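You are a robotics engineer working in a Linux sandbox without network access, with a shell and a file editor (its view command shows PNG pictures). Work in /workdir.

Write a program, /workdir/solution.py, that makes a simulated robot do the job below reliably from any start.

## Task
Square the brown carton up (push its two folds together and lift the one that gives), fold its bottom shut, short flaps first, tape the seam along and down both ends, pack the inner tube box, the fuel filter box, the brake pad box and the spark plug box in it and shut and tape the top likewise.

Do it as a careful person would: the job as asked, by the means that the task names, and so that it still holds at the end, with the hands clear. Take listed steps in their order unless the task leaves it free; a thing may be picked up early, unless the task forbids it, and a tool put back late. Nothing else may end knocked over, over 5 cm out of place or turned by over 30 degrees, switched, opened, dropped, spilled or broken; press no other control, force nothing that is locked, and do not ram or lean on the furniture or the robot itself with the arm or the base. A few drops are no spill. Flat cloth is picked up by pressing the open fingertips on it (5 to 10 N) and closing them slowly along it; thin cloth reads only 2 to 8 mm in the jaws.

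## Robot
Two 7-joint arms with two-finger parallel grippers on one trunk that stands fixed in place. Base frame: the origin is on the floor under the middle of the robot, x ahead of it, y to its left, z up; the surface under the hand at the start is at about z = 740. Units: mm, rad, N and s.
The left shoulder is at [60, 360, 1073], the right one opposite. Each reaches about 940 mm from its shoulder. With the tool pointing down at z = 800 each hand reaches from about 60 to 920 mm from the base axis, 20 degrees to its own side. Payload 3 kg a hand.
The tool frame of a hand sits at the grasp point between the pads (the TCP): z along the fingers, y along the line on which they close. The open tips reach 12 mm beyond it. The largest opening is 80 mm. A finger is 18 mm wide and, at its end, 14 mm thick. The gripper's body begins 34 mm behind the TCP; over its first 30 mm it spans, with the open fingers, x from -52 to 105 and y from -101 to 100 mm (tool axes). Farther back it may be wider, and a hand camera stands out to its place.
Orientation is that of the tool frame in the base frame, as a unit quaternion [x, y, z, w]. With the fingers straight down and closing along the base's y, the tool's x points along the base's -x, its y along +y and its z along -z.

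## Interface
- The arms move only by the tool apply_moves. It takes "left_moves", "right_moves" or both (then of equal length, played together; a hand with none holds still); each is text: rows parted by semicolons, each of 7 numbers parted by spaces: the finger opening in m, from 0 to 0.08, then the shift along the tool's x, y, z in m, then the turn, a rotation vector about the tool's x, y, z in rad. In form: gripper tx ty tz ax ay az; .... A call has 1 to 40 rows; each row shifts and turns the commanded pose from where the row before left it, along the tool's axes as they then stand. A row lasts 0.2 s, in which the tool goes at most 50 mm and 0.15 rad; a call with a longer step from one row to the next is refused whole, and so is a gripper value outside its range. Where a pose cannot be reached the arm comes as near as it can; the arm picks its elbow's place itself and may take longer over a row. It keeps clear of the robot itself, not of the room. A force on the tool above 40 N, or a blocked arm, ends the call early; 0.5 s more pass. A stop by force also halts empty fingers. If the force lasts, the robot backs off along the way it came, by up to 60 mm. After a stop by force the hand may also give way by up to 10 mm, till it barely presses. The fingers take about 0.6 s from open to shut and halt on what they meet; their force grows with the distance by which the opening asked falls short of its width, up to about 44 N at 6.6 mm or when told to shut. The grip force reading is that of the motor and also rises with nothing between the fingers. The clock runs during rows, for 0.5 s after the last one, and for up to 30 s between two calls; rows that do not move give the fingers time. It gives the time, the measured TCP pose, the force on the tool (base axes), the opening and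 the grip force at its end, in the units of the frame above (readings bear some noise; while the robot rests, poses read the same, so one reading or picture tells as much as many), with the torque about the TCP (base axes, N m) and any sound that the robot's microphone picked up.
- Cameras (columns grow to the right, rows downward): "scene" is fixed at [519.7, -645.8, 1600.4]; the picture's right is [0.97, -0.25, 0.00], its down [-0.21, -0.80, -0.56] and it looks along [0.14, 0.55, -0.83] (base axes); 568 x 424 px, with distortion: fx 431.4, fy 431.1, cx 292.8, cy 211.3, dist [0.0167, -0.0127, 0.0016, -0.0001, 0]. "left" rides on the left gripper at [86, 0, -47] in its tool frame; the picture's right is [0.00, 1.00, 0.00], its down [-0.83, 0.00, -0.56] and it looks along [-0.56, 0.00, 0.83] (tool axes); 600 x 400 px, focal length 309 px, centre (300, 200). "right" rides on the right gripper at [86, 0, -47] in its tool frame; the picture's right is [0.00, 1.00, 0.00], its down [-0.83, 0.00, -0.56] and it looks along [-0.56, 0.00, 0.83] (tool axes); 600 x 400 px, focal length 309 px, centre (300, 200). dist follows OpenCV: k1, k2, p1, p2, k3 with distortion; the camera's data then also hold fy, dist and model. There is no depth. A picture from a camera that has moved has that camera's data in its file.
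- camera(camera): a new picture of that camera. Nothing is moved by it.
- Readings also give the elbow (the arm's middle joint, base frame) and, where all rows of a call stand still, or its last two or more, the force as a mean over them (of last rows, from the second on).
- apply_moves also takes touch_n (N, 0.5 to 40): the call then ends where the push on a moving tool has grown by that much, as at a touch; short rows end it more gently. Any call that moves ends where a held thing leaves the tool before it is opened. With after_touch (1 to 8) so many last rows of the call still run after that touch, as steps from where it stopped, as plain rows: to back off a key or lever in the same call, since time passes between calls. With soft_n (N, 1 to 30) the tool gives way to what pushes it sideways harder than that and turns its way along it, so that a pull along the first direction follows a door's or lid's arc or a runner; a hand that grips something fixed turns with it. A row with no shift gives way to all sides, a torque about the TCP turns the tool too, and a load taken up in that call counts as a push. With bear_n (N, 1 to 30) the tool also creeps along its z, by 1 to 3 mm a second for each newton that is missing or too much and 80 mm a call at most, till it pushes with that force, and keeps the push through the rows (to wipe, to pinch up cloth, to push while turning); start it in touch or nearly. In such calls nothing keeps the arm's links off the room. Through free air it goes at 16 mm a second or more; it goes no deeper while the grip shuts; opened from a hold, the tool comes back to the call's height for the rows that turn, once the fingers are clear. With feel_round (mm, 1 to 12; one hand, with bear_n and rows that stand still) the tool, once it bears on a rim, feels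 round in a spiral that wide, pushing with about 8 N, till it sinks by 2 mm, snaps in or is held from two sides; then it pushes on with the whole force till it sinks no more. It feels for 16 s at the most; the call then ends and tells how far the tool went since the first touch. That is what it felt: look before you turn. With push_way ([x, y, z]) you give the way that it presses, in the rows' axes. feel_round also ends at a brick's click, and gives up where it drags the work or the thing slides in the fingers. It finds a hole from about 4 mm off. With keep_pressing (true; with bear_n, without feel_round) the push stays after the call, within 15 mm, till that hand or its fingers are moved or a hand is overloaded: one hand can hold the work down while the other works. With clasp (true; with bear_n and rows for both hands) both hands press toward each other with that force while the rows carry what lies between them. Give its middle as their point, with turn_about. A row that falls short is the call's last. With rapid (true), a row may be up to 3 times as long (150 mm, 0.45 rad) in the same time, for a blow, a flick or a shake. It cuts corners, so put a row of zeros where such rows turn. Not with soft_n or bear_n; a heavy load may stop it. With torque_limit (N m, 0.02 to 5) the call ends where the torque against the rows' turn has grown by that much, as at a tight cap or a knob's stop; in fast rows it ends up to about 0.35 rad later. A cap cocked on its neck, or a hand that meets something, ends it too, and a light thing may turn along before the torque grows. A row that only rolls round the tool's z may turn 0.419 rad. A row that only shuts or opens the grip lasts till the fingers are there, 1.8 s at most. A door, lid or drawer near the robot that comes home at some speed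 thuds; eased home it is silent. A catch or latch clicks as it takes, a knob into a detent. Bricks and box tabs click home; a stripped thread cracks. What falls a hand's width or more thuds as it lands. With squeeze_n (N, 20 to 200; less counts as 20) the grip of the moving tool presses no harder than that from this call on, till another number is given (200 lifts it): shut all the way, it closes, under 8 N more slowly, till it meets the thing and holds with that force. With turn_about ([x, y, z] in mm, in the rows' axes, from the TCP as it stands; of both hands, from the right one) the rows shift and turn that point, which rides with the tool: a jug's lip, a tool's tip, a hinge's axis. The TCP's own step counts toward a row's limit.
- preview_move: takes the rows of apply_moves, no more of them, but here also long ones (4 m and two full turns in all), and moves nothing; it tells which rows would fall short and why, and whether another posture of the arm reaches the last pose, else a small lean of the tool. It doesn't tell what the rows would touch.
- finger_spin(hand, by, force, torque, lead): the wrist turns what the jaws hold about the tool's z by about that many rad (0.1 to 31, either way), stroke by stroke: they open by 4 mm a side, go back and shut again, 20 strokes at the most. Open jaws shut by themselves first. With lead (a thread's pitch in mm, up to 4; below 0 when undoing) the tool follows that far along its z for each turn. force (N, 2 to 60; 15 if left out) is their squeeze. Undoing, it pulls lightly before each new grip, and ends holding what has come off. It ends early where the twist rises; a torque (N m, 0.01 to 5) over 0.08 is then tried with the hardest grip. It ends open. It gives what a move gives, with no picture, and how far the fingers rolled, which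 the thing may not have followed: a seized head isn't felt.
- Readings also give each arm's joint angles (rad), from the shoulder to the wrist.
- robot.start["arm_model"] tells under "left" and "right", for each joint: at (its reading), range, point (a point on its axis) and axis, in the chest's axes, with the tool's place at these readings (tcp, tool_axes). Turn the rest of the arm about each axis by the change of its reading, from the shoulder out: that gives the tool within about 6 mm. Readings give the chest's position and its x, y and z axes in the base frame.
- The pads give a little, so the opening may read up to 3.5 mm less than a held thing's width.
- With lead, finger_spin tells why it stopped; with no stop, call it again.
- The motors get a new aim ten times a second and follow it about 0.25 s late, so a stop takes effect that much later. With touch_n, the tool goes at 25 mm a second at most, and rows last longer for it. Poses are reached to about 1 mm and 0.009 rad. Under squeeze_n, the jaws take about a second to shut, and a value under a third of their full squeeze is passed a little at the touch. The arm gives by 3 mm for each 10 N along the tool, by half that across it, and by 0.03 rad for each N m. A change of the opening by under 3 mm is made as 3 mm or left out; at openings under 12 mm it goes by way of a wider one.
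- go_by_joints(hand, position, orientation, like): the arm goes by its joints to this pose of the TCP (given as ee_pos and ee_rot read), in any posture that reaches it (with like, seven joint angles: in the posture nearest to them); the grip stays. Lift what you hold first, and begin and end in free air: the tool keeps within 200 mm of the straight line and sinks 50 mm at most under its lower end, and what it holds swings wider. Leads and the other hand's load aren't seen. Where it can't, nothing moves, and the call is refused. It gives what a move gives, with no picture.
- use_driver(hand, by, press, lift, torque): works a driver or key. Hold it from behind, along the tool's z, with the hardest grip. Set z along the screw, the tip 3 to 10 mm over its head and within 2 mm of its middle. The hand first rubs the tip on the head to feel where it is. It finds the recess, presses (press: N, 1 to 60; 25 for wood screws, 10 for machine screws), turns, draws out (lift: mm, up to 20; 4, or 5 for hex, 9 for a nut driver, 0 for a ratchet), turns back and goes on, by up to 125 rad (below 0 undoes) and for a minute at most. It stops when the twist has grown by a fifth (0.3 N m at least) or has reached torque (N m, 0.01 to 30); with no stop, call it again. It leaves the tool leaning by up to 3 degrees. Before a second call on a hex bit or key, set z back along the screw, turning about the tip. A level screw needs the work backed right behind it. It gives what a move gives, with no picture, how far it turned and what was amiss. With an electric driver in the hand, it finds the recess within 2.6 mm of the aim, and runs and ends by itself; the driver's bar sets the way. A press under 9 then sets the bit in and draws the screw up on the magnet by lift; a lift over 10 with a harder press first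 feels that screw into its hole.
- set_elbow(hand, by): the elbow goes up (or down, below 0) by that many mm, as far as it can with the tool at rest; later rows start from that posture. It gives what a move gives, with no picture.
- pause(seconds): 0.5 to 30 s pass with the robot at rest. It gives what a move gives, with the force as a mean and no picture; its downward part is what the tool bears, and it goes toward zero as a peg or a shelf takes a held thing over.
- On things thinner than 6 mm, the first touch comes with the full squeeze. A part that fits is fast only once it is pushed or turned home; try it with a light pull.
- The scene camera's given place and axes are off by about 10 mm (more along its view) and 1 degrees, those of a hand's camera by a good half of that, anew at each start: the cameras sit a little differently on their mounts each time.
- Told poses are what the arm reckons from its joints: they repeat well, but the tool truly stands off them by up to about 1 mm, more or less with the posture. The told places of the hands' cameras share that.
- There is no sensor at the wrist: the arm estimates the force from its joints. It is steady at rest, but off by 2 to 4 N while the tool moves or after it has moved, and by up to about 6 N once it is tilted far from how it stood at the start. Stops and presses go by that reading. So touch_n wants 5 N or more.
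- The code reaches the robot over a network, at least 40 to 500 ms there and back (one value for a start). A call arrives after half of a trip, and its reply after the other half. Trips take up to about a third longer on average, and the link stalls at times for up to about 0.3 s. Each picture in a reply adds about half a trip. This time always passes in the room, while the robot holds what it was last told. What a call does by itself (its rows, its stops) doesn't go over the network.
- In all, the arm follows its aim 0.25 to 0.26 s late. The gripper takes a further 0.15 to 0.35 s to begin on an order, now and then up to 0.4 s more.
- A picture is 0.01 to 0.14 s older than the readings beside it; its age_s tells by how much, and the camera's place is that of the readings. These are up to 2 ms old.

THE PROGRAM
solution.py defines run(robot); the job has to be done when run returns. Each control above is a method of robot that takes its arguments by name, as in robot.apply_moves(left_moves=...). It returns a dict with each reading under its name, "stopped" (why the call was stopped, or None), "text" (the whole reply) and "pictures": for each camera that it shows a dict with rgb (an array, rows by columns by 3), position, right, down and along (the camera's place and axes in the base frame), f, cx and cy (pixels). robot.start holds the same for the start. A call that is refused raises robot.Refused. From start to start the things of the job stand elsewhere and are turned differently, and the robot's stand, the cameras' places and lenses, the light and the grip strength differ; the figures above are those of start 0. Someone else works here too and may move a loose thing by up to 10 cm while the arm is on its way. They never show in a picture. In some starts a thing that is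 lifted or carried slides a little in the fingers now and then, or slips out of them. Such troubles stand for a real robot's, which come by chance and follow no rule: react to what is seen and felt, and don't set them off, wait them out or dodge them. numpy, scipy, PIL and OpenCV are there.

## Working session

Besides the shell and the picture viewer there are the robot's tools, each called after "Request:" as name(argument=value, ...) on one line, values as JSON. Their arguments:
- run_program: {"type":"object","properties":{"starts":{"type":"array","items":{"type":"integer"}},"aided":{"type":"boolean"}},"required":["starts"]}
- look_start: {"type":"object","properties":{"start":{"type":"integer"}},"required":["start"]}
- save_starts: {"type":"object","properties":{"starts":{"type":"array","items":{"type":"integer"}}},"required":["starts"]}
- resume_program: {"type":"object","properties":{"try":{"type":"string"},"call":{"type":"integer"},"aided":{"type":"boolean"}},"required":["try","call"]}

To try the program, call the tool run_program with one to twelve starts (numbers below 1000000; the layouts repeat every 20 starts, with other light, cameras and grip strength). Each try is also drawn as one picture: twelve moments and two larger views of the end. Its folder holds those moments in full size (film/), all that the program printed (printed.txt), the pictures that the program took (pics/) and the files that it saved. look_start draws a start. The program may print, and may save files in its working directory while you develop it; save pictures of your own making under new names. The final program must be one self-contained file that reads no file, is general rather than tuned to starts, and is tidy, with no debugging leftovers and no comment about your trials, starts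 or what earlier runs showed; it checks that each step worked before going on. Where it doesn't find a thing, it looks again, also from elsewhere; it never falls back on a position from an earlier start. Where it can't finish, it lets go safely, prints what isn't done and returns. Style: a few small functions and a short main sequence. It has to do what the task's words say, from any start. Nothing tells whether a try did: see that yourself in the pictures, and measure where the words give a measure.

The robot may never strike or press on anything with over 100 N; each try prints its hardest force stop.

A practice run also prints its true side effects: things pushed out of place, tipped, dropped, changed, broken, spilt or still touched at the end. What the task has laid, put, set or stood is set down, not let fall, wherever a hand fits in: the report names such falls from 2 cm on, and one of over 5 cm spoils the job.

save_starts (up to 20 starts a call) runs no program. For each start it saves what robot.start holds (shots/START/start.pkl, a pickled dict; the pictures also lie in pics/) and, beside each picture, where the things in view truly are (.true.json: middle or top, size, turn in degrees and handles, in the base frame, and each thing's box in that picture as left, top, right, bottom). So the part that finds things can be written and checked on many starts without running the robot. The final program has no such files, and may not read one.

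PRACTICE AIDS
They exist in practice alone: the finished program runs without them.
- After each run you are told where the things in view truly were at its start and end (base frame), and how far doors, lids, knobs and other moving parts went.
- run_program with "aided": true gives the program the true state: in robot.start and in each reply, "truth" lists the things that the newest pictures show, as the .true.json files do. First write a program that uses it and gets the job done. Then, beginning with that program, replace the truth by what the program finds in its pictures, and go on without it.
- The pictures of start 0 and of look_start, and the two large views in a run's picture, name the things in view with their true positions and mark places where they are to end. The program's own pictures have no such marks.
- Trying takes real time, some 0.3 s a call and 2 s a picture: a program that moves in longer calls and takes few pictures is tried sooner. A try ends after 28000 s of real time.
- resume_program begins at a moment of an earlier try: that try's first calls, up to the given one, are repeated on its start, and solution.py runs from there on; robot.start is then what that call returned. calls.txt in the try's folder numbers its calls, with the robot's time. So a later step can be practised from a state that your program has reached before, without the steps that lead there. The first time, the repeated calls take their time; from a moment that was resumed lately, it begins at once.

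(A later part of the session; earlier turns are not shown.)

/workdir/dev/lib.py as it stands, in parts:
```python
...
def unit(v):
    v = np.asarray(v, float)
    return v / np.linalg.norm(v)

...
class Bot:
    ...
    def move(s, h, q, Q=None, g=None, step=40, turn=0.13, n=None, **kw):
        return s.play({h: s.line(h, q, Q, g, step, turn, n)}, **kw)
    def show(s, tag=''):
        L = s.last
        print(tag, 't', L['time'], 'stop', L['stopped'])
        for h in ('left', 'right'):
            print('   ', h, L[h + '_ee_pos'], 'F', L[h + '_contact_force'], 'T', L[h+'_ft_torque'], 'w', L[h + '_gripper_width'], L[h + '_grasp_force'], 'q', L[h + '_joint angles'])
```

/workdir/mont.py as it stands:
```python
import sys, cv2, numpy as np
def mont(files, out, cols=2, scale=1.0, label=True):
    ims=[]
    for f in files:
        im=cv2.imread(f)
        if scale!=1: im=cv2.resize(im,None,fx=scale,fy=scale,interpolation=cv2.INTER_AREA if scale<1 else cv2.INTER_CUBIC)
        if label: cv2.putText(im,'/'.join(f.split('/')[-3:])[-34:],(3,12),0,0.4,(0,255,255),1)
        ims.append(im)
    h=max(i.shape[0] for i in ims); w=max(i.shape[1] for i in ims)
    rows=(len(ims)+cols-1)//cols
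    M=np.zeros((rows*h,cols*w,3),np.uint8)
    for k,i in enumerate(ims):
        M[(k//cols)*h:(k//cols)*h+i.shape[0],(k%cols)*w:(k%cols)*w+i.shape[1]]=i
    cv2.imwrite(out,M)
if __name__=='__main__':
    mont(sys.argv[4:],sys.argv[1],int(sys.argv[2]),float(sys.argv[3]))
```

Request:
run_program(starts=[0], aided=true)

```text
start 0: the program ran to its end; ended at 12 s after 12 calls; force stops 0; side effects: none; picture: runs/002_start0/film.png
truly, at the start (base frame, mm): brown carton middle [620.0, -205.0, 742.0], turned -90.0 degrees; inner tube box middle [756.0, -29.0, 762.0], turned 101.0 degrees; brown carton inside top [570.0, -205.0, 818.0], turned -90.0 degrees; fuel filter box middle [791.0, 84.0, 760.0], turned -21.0 degrees; brake pad box middle [574.0, 94.0, 751.0], turned 46.0 degrees; spark plug box middle [586.0, -43.0, 753.0], turned 57.0 degrees; brown carton front bottom flap middle [526.0, -205.0, 742.0], turned to 0.0 degrees (shut 90.0, open 0.0); brown carton left bottom flap middle [530.0, -175.0, 748.0], turned to 0.0 degrees (shut 90.0, open 0.0); brown carton back bottom flap middle [526.0, -355.0, 751.0], turned to 0.0 degrees (shut 90.0, open 0.0); brown carton right bottom flap middle [530.0, -385.0, 744.0], turned to -0.0 degrees (shut 90.0, open 0.0); brown carton left wall middle [620.0, -175.0, 748.0], turned to 2.0 degrees (shut 90.0, open 0.0); brown carton back wall middle [620.0, -355.0, 751.0], turned to 178.0 degrees (shut 90.0, open 0.0); brown carton right wall middle [620.0, -385.0, 744.0], turned to 2.0 degrees (shut 90.0, open 0.0); brown carton left top flap middle [710.0, -175.0, 748.0], turned to 0.0 degrees (shut 90.0, open 0.0); brown carton front top flap middle [714.0, -205.0, 742.0], turned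 to 0.0 degrees (shut 90.0, open 0.0); brown carton back top flap middle [714.0, -355.0, 751.0], turned to 0.0 degrees (shut 90.0, open 0.0)
truly, at the end (base frame, mm): brown carton middle [620.0, -205.0, 742.0], turned -90.0 degrees; inner tube box middle [756.0, -29.0, 762.0], turned 101.0 degrees; brown carton inside top [570.0, -205.0, 818.0], turned -90.0 degrees; fuel filter box middle [791.0, 84.0, 760.0], turned -21.0 degrees; brake pad box middle [574.0, 94.0, 751.0], turned 46.0 degrees; spark plug box middle [586.0, -43.0, 753.0], turned 57.0 degrees; blue tape gun middle [644.0, -586.0, 769.0], turned 10.0 degrees; brown carton right wall middle [620.0, -385.0, 744.0], turned to 2.0 degrees (shut 90.0, open 0.0); brown carton right bottom flap middle [530.0, -385.0, 744.0], turned to -0.0 degrees (shut 90.0, open 0.0); brown carton back wall middle [620.0, -355.0, 751.0], turned to 178.0 degrees (shut 90.0, open 0.0); brown carton back bottom flap middle [526.0, -355.0, 751.0], turned to 0.0 degrees (shut 90.0, open 0.0); brown carton back top flap middle [714.0, -355.0, 751.0], turned to 0.0 degrees (shut 90.0, open 0.0); brown carton left wall middle [620.0, -175.0, 748.0], turned to 2.0 degrees (shut 90.0, open 0.0); brown carton front bottom flap middle [526.0, -205.0, 742.0], turned to 0.0 degrees (shut 90.0, open 0.0); brown carton left bottom flap middle [530.0, -175.0, 748.0], turned to 0.0 degrees (shut 90.0, open 0.0); brown carton front top flap middle [714.0, -205.0, 742.0], turned to 0.0 degrees (shut 90.0, open 0.0)
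truly, parts that move: brown carton front bottom flap turns from 90 (shut) to 0 (open) degrees: 0 at the start, 0 to 0 on the way, 0 at the end; brown carton left bottom flap turns from 90 (shut) to 0 (open) degrees: 0 at the start, 0 to 0 on the way, 0 at the end; brown carton back bottom flap turns from 90 (shut) to 0 (open) degrees: 0 at the start, 0 to 0 on the way, 0 at the end; brown carton right bottom flap turns from 90 (shut) to 0 (open) degrees: -0 at the start, -0 to -0 on the way, -0 at the end; brown carton left wall turns from 90 (shut) to 0 (open) degrees: 2 at the start, 2 to 2 on the way, 2 at the end; brown carton back wall turns from 90 (shut) to 0 (open) degrees: 178 at the start, 178 to 178 on the way, 178 at the end; brown carton right wall turns from 90 (shut) to 0 (open) degrees: 2 at the start, 2 to 2 on the way, 2 at the end; brown carton left top flap turns from 90 (shut) to 0 (open) degrees: 0 at the start, 0 to 0 on the way, 0 at the end
 -1.0, 0.03], 'pivot': [568.0, -175.0, 748.0], 'now': 0.0, 'shut_open': [90.0, 0.0]}, {'name': 'brown carton left top flap', 'centre': [710.0, -175.0, 748.0], 'handles': [[740.0, -175.0, 748.0]], 'moves': 'turns', 'axis': [0.0, 1.0, -0.03], 'pivot': [672.0, -175.0, 748.0], 'now': 0.0, 'shut_open': [90.0, 0.0]}], 'pictures': {'right': {'position': array([ 494. , -580. , 1079.7]), 'right': array([-0.0012,  1.    , -0.0014]), 'down': array([0.99  , 0.0015, 0.1408]), 'along': array([ 0.1408, -0.0012, -0.99  ]), 'f': 308.9, 'cx': 300.0, 'cy': 200.0, 'age_s': 0.057, 'rgb': array([[[143, 144, 140],
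        [142, 144, 140],
        [141, 144, 138],
        ...,
        [197, 194, 179],
        [196, 192, 177],
        [202, 199, 183]],

       [[140, 143, 138],
        [141, 145, 139],
        [140, 144, 138],
        ...,
        [210, 207, 192],
        [208, 205, 189],
        [213, 210, 193]],

       [[140, 144, 138],
        [139, 144, 138],
        [139, 143, 138],
        ...,
        [202, 198, 183],
        [197, 192, 177],
        [203, 199, 183]],

       ...,

       [[ 93, 131, 131],
        [ 92, 129, 129],
        [ 92, 130, 129],
        ...,
        [ 95, 135, 133],
        [ 95, 135, 133],
        [ 94, 135, 132]],

       [[ 92, 131, 130],
        [ 92, 131, 129],
        [ 92, 131, 129],
        ...,
        [ 94, 134, 132],
        [ 96, 135, 133],
        [ 96, 135, 133]],

       [[ 93, 131, 131],
        [ 92, 131, 130],
        [ 92, 130, 129],
        ...,
        [ 94, 133, 131],
        [ 97, 135, 133],
        [ 97, 136, 134]]], shape=(400, 600, 3), dtype=uint8)}}}
 t 8.2 stop None
    left [608.3, 155.6, 1021.4] F [-0.3, -0.4, -1.2] T [0.06, -0.01, -0.17] w 79.9 0.1 q [0.3, 0.159, 0.058, 1.997, -0.01, 0.986, 0.365]
    right [549.7, -600.0, 899.8] F [-0.3, -3.3, 3.2] T [0.62, -0.17, -0.11] w 79.9 0.2 q [-0.302, 0.456, -0.105, 1.861, -0.14, 1.262, -0.335]
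 t 10.1 stop None
    left [608.2, 155.1, 1021.4] F [-0.1, 0.7, -1.0] T [-0.12, 0.16, 0.05] w 79.9 0.0 q [0.302, 0.161, 0.059, 1.997, -0.01, 0.986, 0.365]
    right [449.6, -600.4, 899.3] F [1.9, -0.2, 1.3] T [0.2, 0.37, -0.04] w 79.9 0.0 q [-0.415, 0.037, -0.136, 2.538, 0.016, 0.567, -0.569]
 t 12.1 stop None
    left [608.9, 155.7, 1021.2] F [-0.1, 0.2, -1.9] T [0.05, -0.03, 0.09] w 79.9 0.0 q [0.3, 0.161, 0.058, 1.997, -0.01, 0.986, 0.365]
    right [600.7, -599.5, 899.3] F [-0.2, -2.2, 2.7] T [0.31, -0.04, -0.21] w 79.9 0.1 q [-0.286, 0.586, -0.094, 1.642, -0.117, 1.353, -0.321]
```

View /workdir/v/a.png

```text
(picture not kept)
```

```bash
cd /workdir; ls runs/002_start0 runs/002_start0/*/; cat runs/002_start0/calls.txt | cut -c1-200; grep -v "^ *\[" runs/002_start0/printed.txt | cut -c1-220 | sed -n 17,50p
```

```text
runs/002_start0:
calls.txt
film
film.png
pics
printed.txt
solution.py

runs/002_start0/film/:
00_0s.png
01_0s.png
02_7s.png
03_7s.png
04_7s.png
05_7s.png
06_12s.png
07_12s.png
08_12s.png
09_12s.png
10_12s.png
11_12s.png

runs/002_start0/pics/:
000_left.json
000_left.png
000_right.json
000_right.png
000_scene.json
000_scene.png
002_right.json
002_right.png
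004_right.json
004_right.png
007_right.json
007_right.png
009_right.json
009_right.png
011_right.json
011_right.png
014_right.json
014_right.png
1 1.9 s apply_moves
2 2.0 s camera
3 3.6 s apply_moves
4 3.8 s camera
5 6.6 s apply_moves
6 6.8 s camera
7 8.2 s apply_moves
8 8.4 s camera
9 10.1 s apply_moves
10 10.3 s camera
11 12.1 s apply_moves
12 12.3 s camera
time: 1.9
left_ee_pos: [608.3, 155.4, 1021.5]
left_ee_rot: [0.0, 1.0, 0.0, 0.0]
left_contact_force: [-1.3, -0.5, -0.2]
left_ft_torque: [-0.04, -0.11, -0.1]
left_gripper_width: 79.9
left_grasp_force: 0.0
left_joint angles: [0.302, 0.159, 0.058, 1.997, -0.01, 0.986, 0.365]
left_elbow: [184.1, 316.0, 1372.1]
right_ee_pos: [650.3, -250.7, 1100.4]
right_ee_rot: [-0.001, 0.99, 0.0, 0.143]
right_contact_force: [2.0, 0.0, -0.9]
right_ft_torque: [-0.12, 0.24, -0.16]
right_gripper_width: 79.9
right_grasp_force: 0.0
right_joint angles: [0.077, 0.0, 0.117, 2.077, -0.077, 0.784, 0.239]
right_elbow: [140.9, -344.0, 1389.0]
right joints allow a turn about the tool's z of: [1.745, -3.84]
chest position: [-0.3, -0.1, 1073.0]
chest axes: [[1.0, 0.0, 0.0001], [0.0, 1.0, 0.0], [-0.0001, 0.0, 1.0]]
dict_keys(['stopped', 'text', 'time', 'left_ee_pos', 'left_ee_rot', 'left_contact_force', 'left_ft_torque', 'left_gripper_width', 'left_grasp_force', 'left_joint angles', 'left_elbow', 'right_ee_pos', 'right_ee_rot', 'ri
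 t 3.6 stop None
    left [608.2, 155.4, 1021.5] F [-0.8, 0.2, -0.4] T [-0.13, -0.05, 0.03] w 79.9 0.0 q [0.302, 0.159, 0.058, 1.997, -0.01, 0.986, 0.365]
    right [749.9, -280.0, 1030.1] F [1.1, 0.0, 0.2] T [-0.15, 0.28, 0.09] w 79.9 0.1 q [0.054, 0.302, 0.065, 1.937, -0.168, 0.45, 0.253]
 t 6.6 stop None
    left [608.4, 155.6, 1021.5] F [0.1, 0.9, -0.6] T [-0.19, 0.04, -0.08] w 79.9 0.1 q [0.3, 0.159, 0.058, 1.997, -0.01, 0.986, 0.365]
    right [550.8, -580.4, 999.3] F [0.2, -0.8, 2.1] T [0.18, 0.04, 0.03] w 79.9 0.1 q [-0.281, 0.295, -0.093, 1.824, -0.136, 1.447, -0.332]
{'stopped': None, 'text': 'taken', 'taken': '', 'truth': [{'name': 'brown carton', 'centre': [620.0, -205.0, 742.0], 'size': [210.0, 111.0, 4.0], 'yaw': -90.0, 'tilt': 0, 'foot_top_z': [740.0, 743.0]}, {'name': 'inner tu
        ...,

        ...,

        ...,
```

```bash
cd /workdir; P=runs/002_start0/pics; python3 - <<'E'
import cv2, numpy as np
P='/workdir/runs/002_start0/pics/'
ims=[cv2.resize(cv2.imread(P+f)[::-1,::-1],None,fx=1.5,fy=1.5,interpolation=cv2.INTER_CUBIC) for f in ('002_right.png','004_right.png')]
cv2.imwrite('/workdir/v/a.png',np.hstack(ims))
E
python3 mont.py v/b.png 2 1.3 $P/007_right.png $P/009_right.png $P/011_right.png $P/014_right.png
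```

```text
(no output)
```

View /workdir/v/a.png

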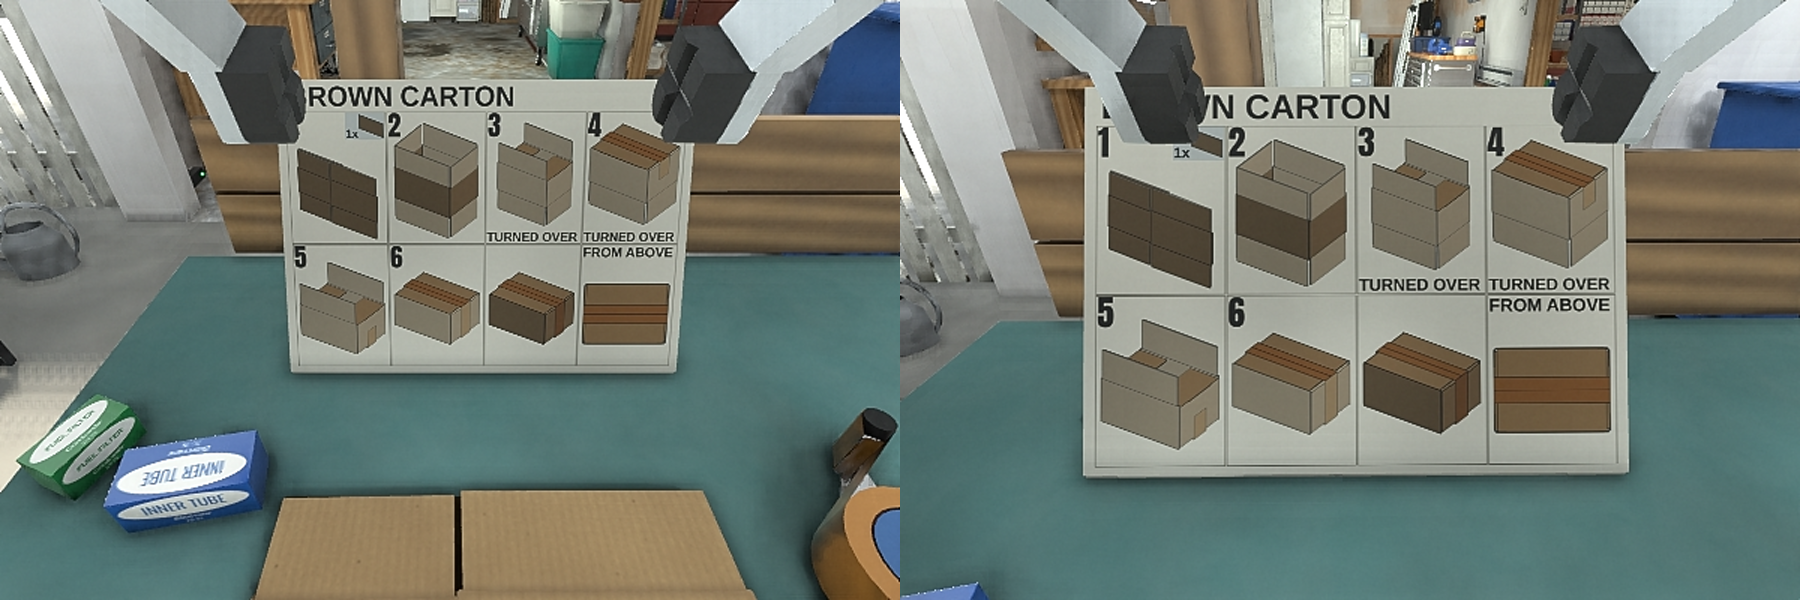

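View /workdir/v/b.png

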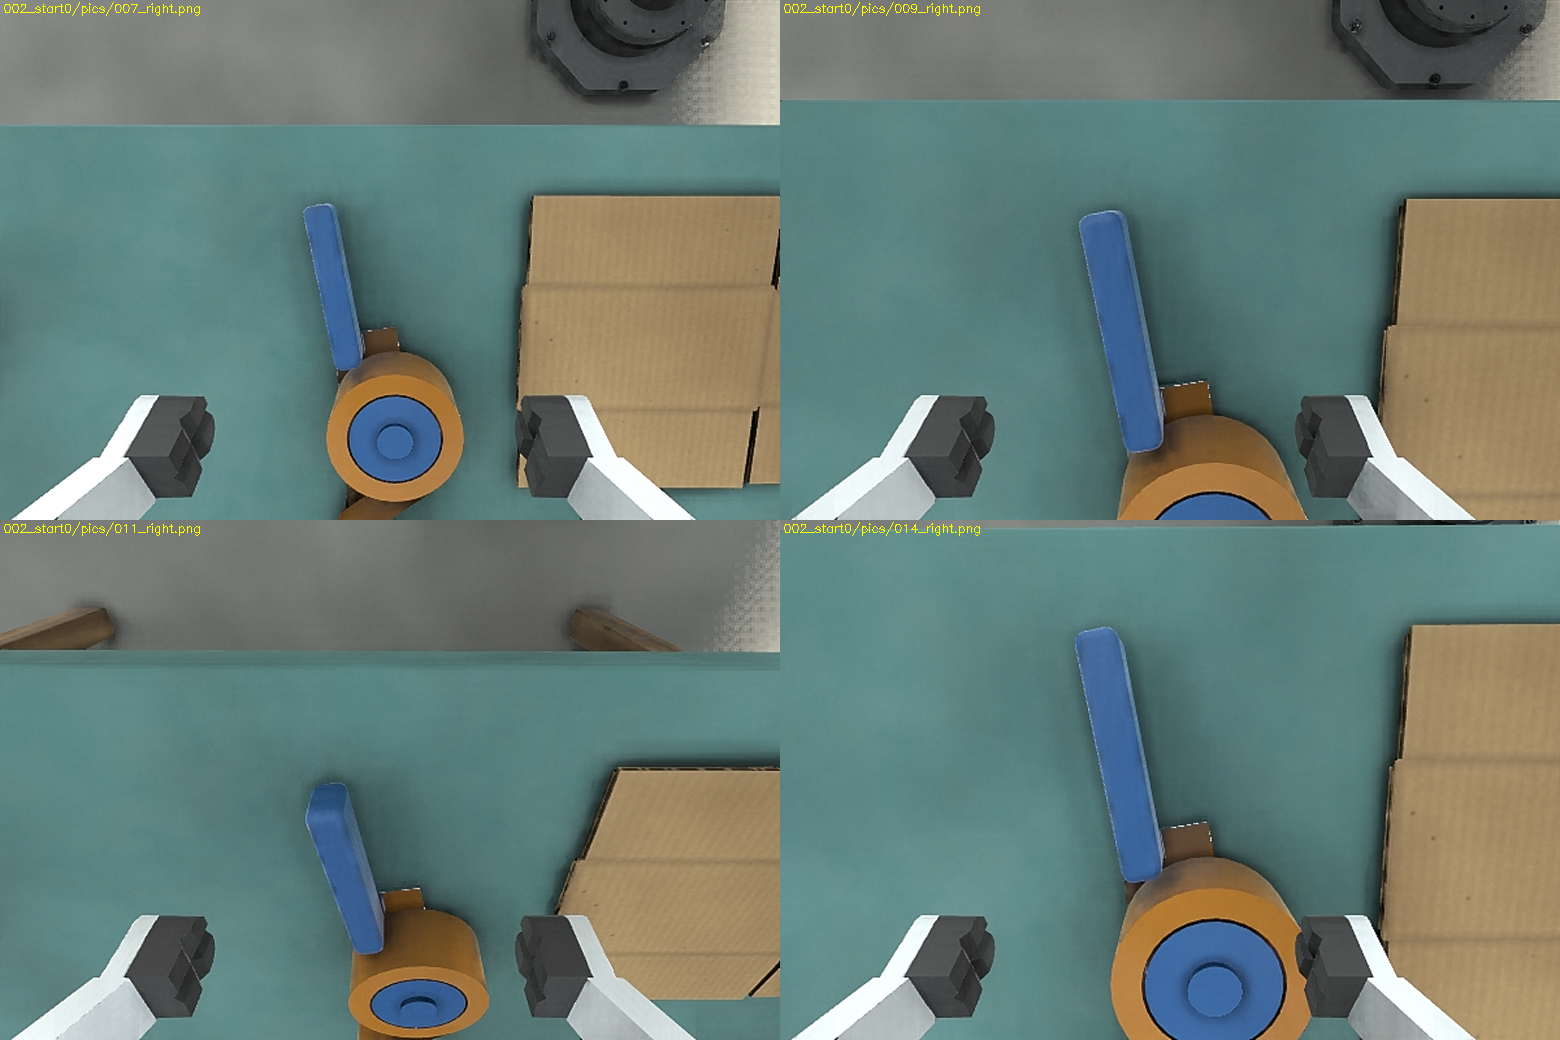

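```bash
cd /workdir; cat >> dev/lib.py <<'E'

CAM_P = np.array([86., 0, -47])
CAM_R = np.column_stack([[0, 1, 0], unit([-0.8275, 0, -0.5615]), unit([-0.5615, 0, 0.8275])])
def cam_pose(eye, at, right):
    """tool pose for a camera at eye that looks at a point"""
    a = unit(np.array(at, float) - eye); r = np.array(right, float); r = unit(r - a * (r @ a))
    C = np.column_stack([r, np.cross(a, r), a]); R = C @ CAM_R.T
    return np.array(eye, float) - R @ CAM_P, R
E
cat > dev/e1.py <<'E'
def run(robot):
    b = Bot(robot)
    for eye, at, right in [([700,-590,1060],[680,-590,770],[0,1,0]),
                           ([740,-600,960],[725,-600,770],[0,1,0]),
                           ([730,-470,930],[735,-600,770],[-1,0,0]),
                           ([730,-470,930],[735,-600,770],[-1,0,0]),
                           ([640,-720,930],[735,-600,770],[0.0,1,0]),
                           ([720,-780,930],[720,-600,770],[-1,0,0]),
                           ]:
        p, R = cam_pose(eye, at, right)
        print(p, R[:,2])
        try:
            r = b.move('right', p, R); b.show()
        except robot.Refused as e: print(e)
        r = robot.camera(camera='right')
    for t in r['truth']: print(t)
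E
python3 - <<'E'
exec(open('/workdir/dev/lib.py').read())
for eye, at, right in [([700,-590,1060],[680,-590,770],[0,1,0]),
                           ([740,-600,960],[725,-600,770],[0,1,0]),
                           ([730,-470,930],[735,-600,770],[1,0,0]),
                           ([730,-470,930],[735,-600,770],[-1,0,0]),
                           ([640,-720,930],[735,-600,770],[0.0,1,0]),
                           ([720,-780,930],[720,-600,770],[-1,0,0]),
                           ]:
    p,R=cam_pose(eye,at,right); print(p.round(),R[:,2].round(2),R[:,0].round(2))
E
```

```text
[ 739. -590.  970.] [-0.62  0.   -0.79] [-0.79  0.    0.62]
[ 778. -600.  870.] [-0.62  0.   -0.78] [-0.78  0.    0.62]
[ 732. -560.  891.] [ 0.02 -0.09 -1.  ] [-0.01  1.   -0.09]
[ 732. -490.  834.] [ 0.02 -0.96 -0.29] [-0.01 -0.29  0.96]
[ 716. -673.  890.] [-0.13  0.45 -0.88] [-0.95 -0.3  -0.02]
[ 720. -685.  906.] [ 0.    0.25 -0.97] [ 0.   -0.97 -0.25]
```

```bash
cd /workdir; cat > dev/e1.py <<'E'
def run(robot):
    b = Bot(robot)
    for eye, at, right in [([700,-590,1060],[680,-590,770],[0,1,0]),
                           ([740,-600,960],[725,-600,770],[0,1,0]),
                           ([720,-760,930],[720,-600,770],[-1,0,0]),
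                           ([720,-730,880],[730,-600,770],[-1,0,0]),
                           ([740,-600,990],[725,-600,770],[0,1,0]),
                           ([730,-470,930],[735,-600,770],[1,0,0]),
                           ([745,-470,880],[745,-600,770],[1,0,0]),
                           ([860,-520,900],[745,-600,770],[0.6,-0.8,0]),
                           ]:
        p, R = cam_pose(eye, at, right)
        print(p, R[:,2])
        try:
            r = b.move('right', p, R); b.show()
        except robot.Refused as e: print(e)
        r = robot.camera(camera='right')
    for t in r['truth']: print(t)
E
cat dev/lib.py dev/e1.py > solution.py
```

```text
(no output)
```

Request:
run_program(starts=[0], aided=true)

```text
start 0: the program ran to its end; ended at 22 s after 16 calls; force stops 0; side effects: none; picture: runs/003_start0/film.png
truly, at the start (base frame, mm): brown carton middle [620.0, -205.0, 742.0], turned -90.0 degrees; inner tube box middle [756.0, -29.0, 762.0], turned 101.0 degrees; brown carton inside top [570.0, -205.0, 818.0], turned -90.0 degrees; fuel filter box middle [791.0, 84.0, 760.0], turned -21.0 degrees; brake pad box middle [574.0, 94.0, 751.0], turned 46.0 degrees; spark plug box middle [586.0, -43.0, 753.0], turned 57.0 degrees; brown carton front bottom flap middle [526.0, -205.0, 742.0], turned to 0.0 degrees (shut 90.0, open 0.0); brown carton left bottom flap middle [530.0, -175.0, 748.0], turned to 0.0 degrees (shut 90.0, open 0.0); brown carton back bottom flap middle [526.0, -355.0, 751.0], turned to 0.0 degrees (shut 90.0, open 0.0); brown carton right bottom flap middle [530.0, -385.0, 744.0], turned to -0.0 degrees (shut 90.0, open 0.0); brown carton left wall middle [620.0, -175.0, 748.0],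 turned to 2.0 degrees (shut 90.0, open 0.0); brown carton back wall middle [620.0, -355.0, 751.0], turned to 178.0 degrees (shut 90.0, open 0.0); brown carton right wall middle [620.0, -385.0, 744.0], turned to 2.0 degrees (shut 90.0, open 0.0); brown carton left top flap middle [710.0, -175.0, 748.0], turned to 0.0 degrees (shut 90.0, open 0.0); brown carton front top flap middle [714.0, -205.0, 742.0], turned to 0.0 degrees (shut 90.0, open 0.0); brown carton back top flap middle [714.0, -355.0, 751.0], turned to 0.0 degrees (shut 90.0, open 0.0)
truly, at the end (base frame, mm): brown carton middle [620.0, -205.0, 742.0], turned -90.0 degrees; inner tube box middle [756.0, -29.0, 762.0], turned 101.0 degrees; fuel filter box middle [791.0, 84.0, 760.0], turned -21.0 degrees; brake pad box middle [574.0, 94.0, 751.0], turned 46.0 degrees; spark plug box middle [586.0, -43.0, 753.0], turned 57.0 degrees; blue tape gun middle [644.0, -586.0, 769.0], turned 10.0 degrees; brown carton right top flap middle [710.0, -385.0, 744.0], turned to -0.0 degrees (shut 90.0, open 0.0); brown carton back top flap middle [714.0, -355.0, 751.0], turned to 0.0 degrees (shut 90.0, open 0.0); brown carton right wall middle [620.0, -385.0, 744.0], turned to 2.0 degrees (shut 90.0, open 0.0); brown carton back wall middle [620.0, -355.0, 751.0], turned to 178.0 degrees (shut 90.0, open 0.0); brown carton right bottom flap middle [530.0, -385.0, 744.0], turned to -0.0 degrees (shut 90.0, open 0.0); leaflet middle [989.0, -280.0, 873.0], turned -90.0 degrees; brown carton back bottom flap middle [526.0, -355.0, 751.0], turned to 0.0 degrees (shut 90.0, open 0.0); brown carton front top flap middle [714.0, -205.0, 742.0], turned to 0.0 degrees (shut 90.0, open 0.0); brown carton left top flap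 middle [710.0, -175.0, 748.0], turned to 0.0 degrees (shut 90.0, open 0.0); brown carton left wall middle [620.0, -175.0, 748.0], turned to 2.0 degrees (shut 90.0, open 0.0)
truly, parts that move: brown carton front bottom flap turns from 90 (shut) to 0 (open) degrees: 0 at the start, 0 to 0 on the way, 0 at the end; brown carton left bottom flap turns from 90 (shut) to 0 (open) degrees: 0 at the start, 0 to 0 on the way, 0 at the end; brown carton back bottom flap turns from 90 (shut) to 0 (open) degrees: 0 at the start, 0 to 0 on the way, 0 at the end; brown carton right bottom flap turns from 90 (shut) to 0 (open) degrees: -0 at the start, -0 to -0 on the way, -0 at the end; brown carton left wall turns from 90 (shut) to 0 (open) degrees: 2 at the start, 2 to 2 on the way, 2 at the end; brown carton back wall turns from 90 (shut) to 0 (open) degrees: 178 at the start, 178 to 178 on the way, 178 at the end; brown carton right wall turns from 90 (shut) to 0 (open) degrees: 2 at the start, 2 to 2 on the way, 2 at the end; brown carton left top flap turns from 90 (shut) to 0 (open) degrees: 0 at the start, 0 to 0 on the way, 0 at the end
.0], 'yaw': -90.0}
{'name': 'fuel filter box', 'centre': [791.0, 84.0, 760.0], 'size': [75.0, 42.0, 40.0], 'yaw': -21.0, 'tilt': 0, 'foot_top_z': [740.0, 780.0]}
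{'name': 'brake pad box', 'centre': [574.0, 94.0, 751.0], 'size': [80.0, 52.0, 22.0], 'yaw': 46.0, 'tilt': 0, 'foot_top_z': [740.0, 762.0]}
{'name': 'spark plug box', 'centre': [586.0, -43.0, 753.0], 'size': [88.0, 28.0, 26.0], 'yaw': 57.0, 'tilt': 0, 'foot_top_z': [740.0, 766.0]}
{'name': 'blue tape gun', 'centre': [644.0, -586.0, 769.0], 'size': [307.0, 125.0, 58.0], 'yaw': 10.0, 'tilt': 0, 'foot_top_z': [740.0, 798.0], 'handles': [[555.0, -619.0, 769.0]]}
{'name': 'brown carton right top flap', 'centre': [710.0, -385.0, 744.0], 'handles': [[740.0, -385.0, 744.0]], 'moves': 'turns', 'axis': [0.0, -1.0, 0.03], 'pivot': [672.0, -385.0, 744.0], 'now': -0.0, 'shut_open': [90.0, 0.0]}
{'name': 'brown carton back top flap', 'centre': [714.0, -355.0, 751.0], 'handles': [[744.0, -355.0, 751.0]], 'moves': 'turns', 'axis': [0.0, 1.0, 0.0], 'pivot': [676.0, -355.0, 751.0], 'now': 0.0, 'shut_open': [90.0, 0.0]}
{'name': 'brown carton right wall', 'centre': [620.0, -385.0, 744.0], 'moves': 'turns', 'axis': [-1.0, 0.0, 0.0], 'pivot': [620.0, -310.0, 743.0], 'now': 2.0, 'shut_open': [90.0, 0.0]}
{'name': 'brown carton back wall', 'centre': [620.0, -355.0, 751.0], 'moves': 'turns', 'axis': [-1.0, 0.0, 0.0], 'pivot': [620.0, -460.0, 749.0], 'now': 178.0, 'shut_open': [90.0, 0.0]}
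{'name': 'brown carton right bottom flap', 'centre': [530.0, -385.0, 744.0], 'handles': [[500.0, -361.0, 744.0]], 'moves': 'turns', 'axis': [0.0, 1.0, -0.03], 'pivot': [568.0, -385.0, 744.0], 'now': -0.0, 'shut_open': [90.0, 0.0]}
{'name': 'leaflet', 'centre': [989.0, -280.0, 873.0], 'size': [420.0, 193.0, 265.0], 'yaw': -90.0, 'tilt': 0, 'foot_top_z': [740.0, 1005.0]}
{'name': 'brown carton back bottom flap', 'centre': [526.0, -355.0, 751.0], 'handles': [[496.0, -389.0, 751.0]], 'moves': 'turns', 'axis': [0.0, -1.0, 0.0], 'pivot': [564.0, -355.0, 751.0], 'now': 0.0, 'shut_open': [90.0, 0.0]}
{'name': 'brown carton front top flap', 'centre': [714.0, -205.0, 742.0], 'handles': [[744.0, -205.0, 742.0]], 'moves': 'turns', 'axis': [0.0, -1.0, 0.0], 'pivot': [676.0, -205.0, 742.0], 'now': 0.0, 'shut_open': [90.0, 0.0]}
{'name': 'brown carton left top flap', 'centre': [710.0, -175.0, 748.0], 'handles': [[740.0, -175.0, 748.0]], 'moves': 'turns', 'axis': [0.0, 1.0, -0.03], 'pivot': [672.0, -175.0, 748.0], 'now': 0.0, 'shut_open': [90.0, 0.0]}
```

```bash
cd /workdir; P=runs/003_start0/pics; python3 mont.py v/b.png 3 1.0 $(ls $P/*right.png | tail -8)
```

```text
(no output)
```

View /workdir/v/b.png

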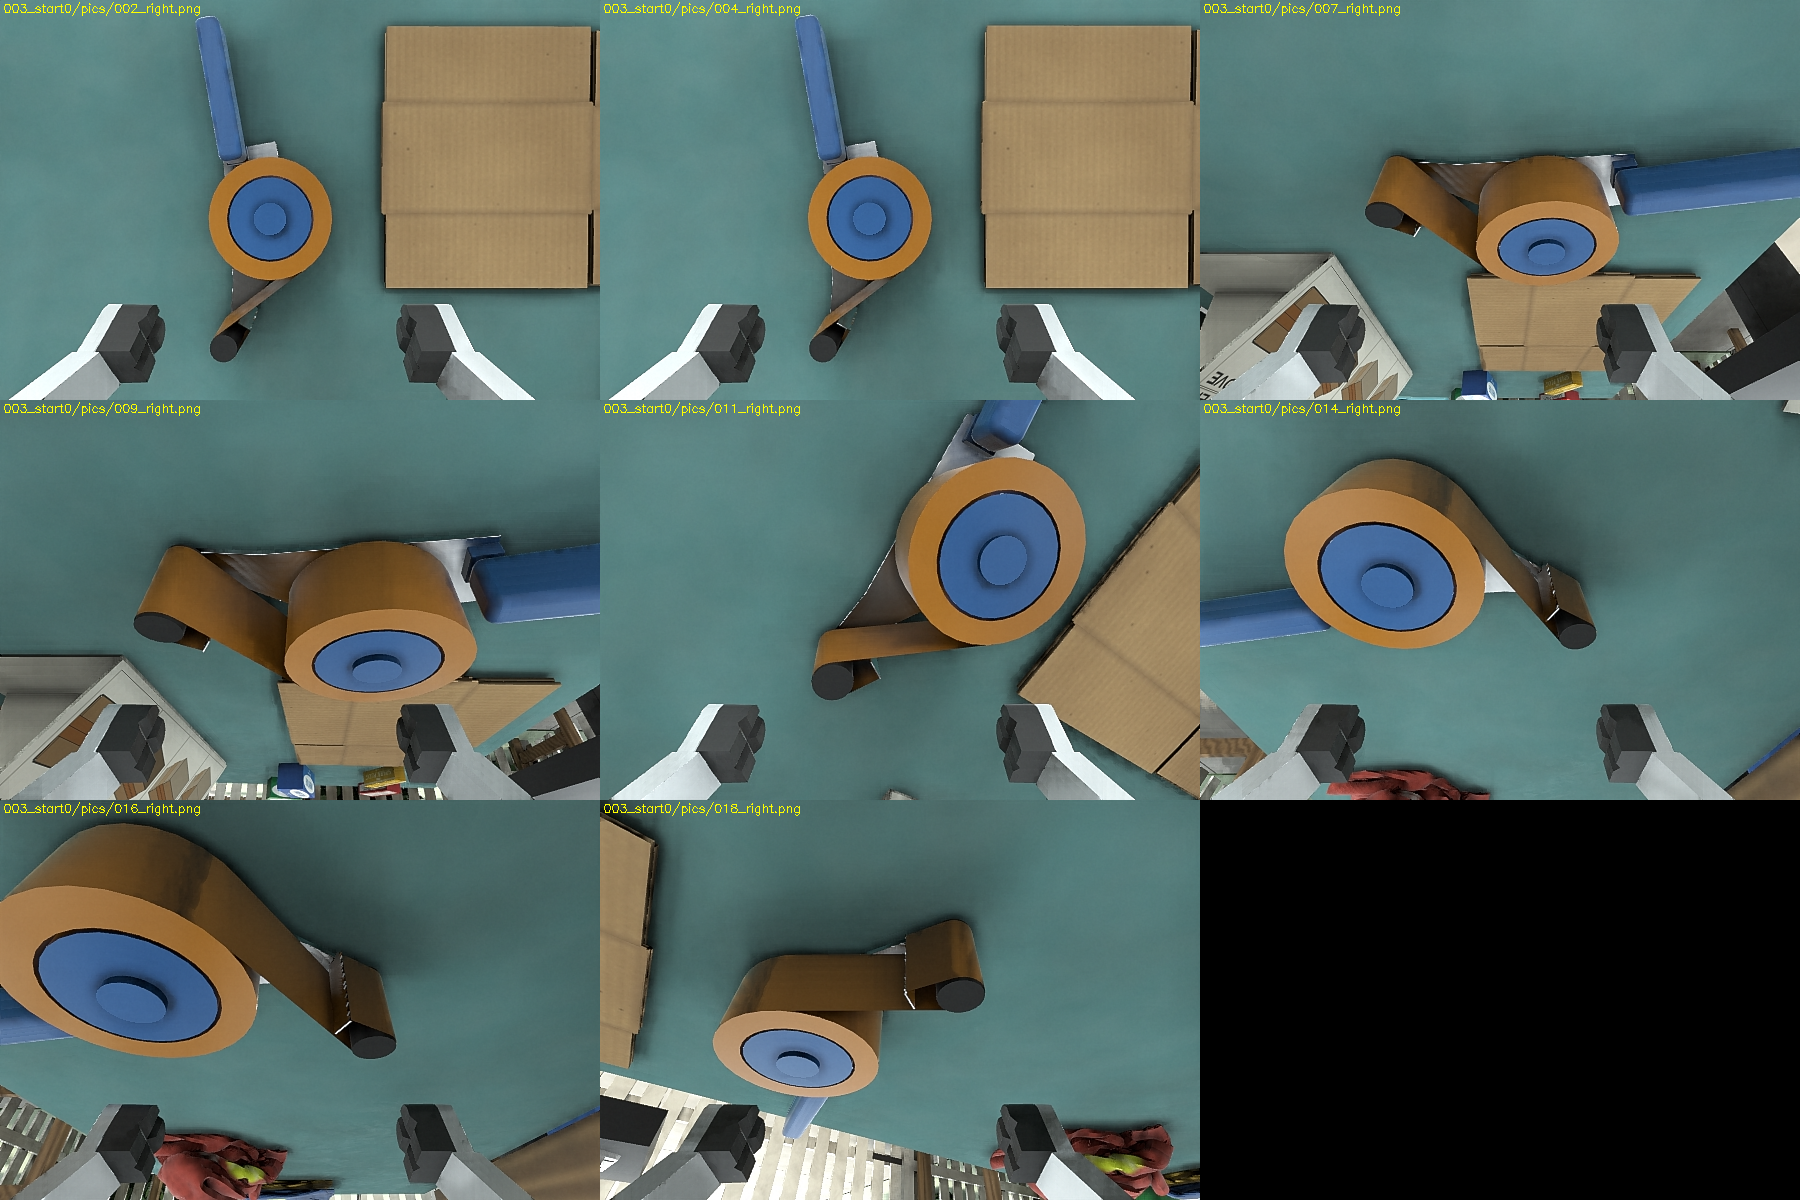

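```bash
cd /workdir; P=runs/003_start0/pics; grep -v "^{" runs/003_start0/printed.txt | grep -v "left \[" | cut -c1-200; ls $P; python3 - <<'E'
import cv2, numpy as np
P='/workdir/runs/003_start0/pics/'
def crop(f,x,y,w,s):
    im=cv2.imread(P+f)[y:y+w,x:x+w]; return cv2.resize(im,(600,600),interpolation=cv2.INTER_CUBIC)
a=[crop('002_right.png',180,260,120,5),crop('011_right.png',190,190,130,5),crop('009_right.png',120,130,140,5),crop('016_right.png',280,130,140,5),crop('018_right.png',270,100,140,5),crop('014_right.png',290,140,120,5)]
cv2.imwrite('/workdir/v/a.png',np.vstack([np.hstack(a[:3]),np.hstack(a[3:])]))
E
```

```text
[ 738.66938521 -590.          969.94624579] [-0.61709128  0.         -0.78689157]
 t 3.1 stop None
    right [705.2, -551.6, 970.8] F [0.4, -3.0, 2.0] T [0.26, -0.01, -0.18] w 79.9 0.0 q [-0.197, 1.141, -0.141, 0.492, -0.037, 2.079, -0.304]
[ 777.77348829 -600.          869.56680044] [-0.62487259  0.         -0.78072674]
 t 4.3 stop None
    right [705.2, -551.1, 969.9] F [-1.4, -2.8, 1.3] T [0.25, -0.04, -0.17] w 79.9 0.1 q [-0.195, 1.136, -0.141, 0.504, -0.037, 2.073, -0.304]
[ 720.         -666.69481369  900.01429995] [ 0.          0.18808678 -0.98215241]
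 t 8.1 stop None
    right [720.0, -667.2, 900.6] F [0.4, -0.8, 0.1] T [0.07, 0.24, 0.0] w 79.9 0.0 q [-0.593, 0.806, 0.169, 1.302, 0.054, 1.124, -2.07]
[ 725.11057166 -634.64138423  857.963293  ] [ 0.04850798  0.26791409 -0.96222088]
 t 9.5 stop None
    right [723.9, -635.5, 857.4] F [0.1, -0.4, 0.7] T [0.07, 0.24, -0.14] w 79.9 0.0 q [-0.602, 0.838, 0.208, 1.377, 0.122, 1.023, -2.051]
[ 778.73961816 -600.          899.9764365 ] [-0.61647729  0.         -0.78737269]
 t 12.3 stop None
    right [756.5, -613.1, 882.4] F [-0.4, -2.2, 2.5] T [0.31, -0.05, 0.04] w 79.9 0.2 q [-0.279, 1.248, -0.108, 0.513, -0.033, 1.686, -0.963]
[ 732.11379964 -559.70823809  890.59233742] [ 0.02006354 -0.08587233 -0.99610411]
 t 16.9 stop None
    right [732.2, -560.3, 890.7] F [0.8, -0.6, 0.6] T [0.1, 0.15, -0.08] w 79.9 0.1 q [0.124, 0.714, -0.482, 1.604, 0.305, 0.869, 1.11]
[ 745.         -565.47306449  857.86645178] [ 0.         -0.2690004  -0.96314006]
 t 19.0 stop None
    right [744.5, -566.7, 858.0] F [1.1, -1.9, 1.1] T [0.23, 0.13, -0.07] w 79.9 0.1 q [0.216, 0.831, -0.565, 1.576, 0.199, 0.771, 1.251]
[ 783.16814031 -574.77287071  873.50853021] [-0.19227046 -0.1171418  -0.97432534]
 t 21.6 stop None
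    right [782.8, -574.4, 874.0] F [-0.2, -2.2, 2.4] T [0.26, 0.04, -0.22] w 79.9 0.1 q [0.12, 1.176, -0.766, 0.913, 0.536, 1.4, 2.077]
000_left.json
000_left.png
000_right.json
000_right.png
000_scene.json
000_scene.png
002_right.json
002_right.png
004_right.json
004_right.png
007_right.json
007_right.png
009_right.json
009_right.png
011_right.json
011_right.png
014_right.json
014_right.png
016_right.json
016_right.png
018_right.json
018_right.png
```

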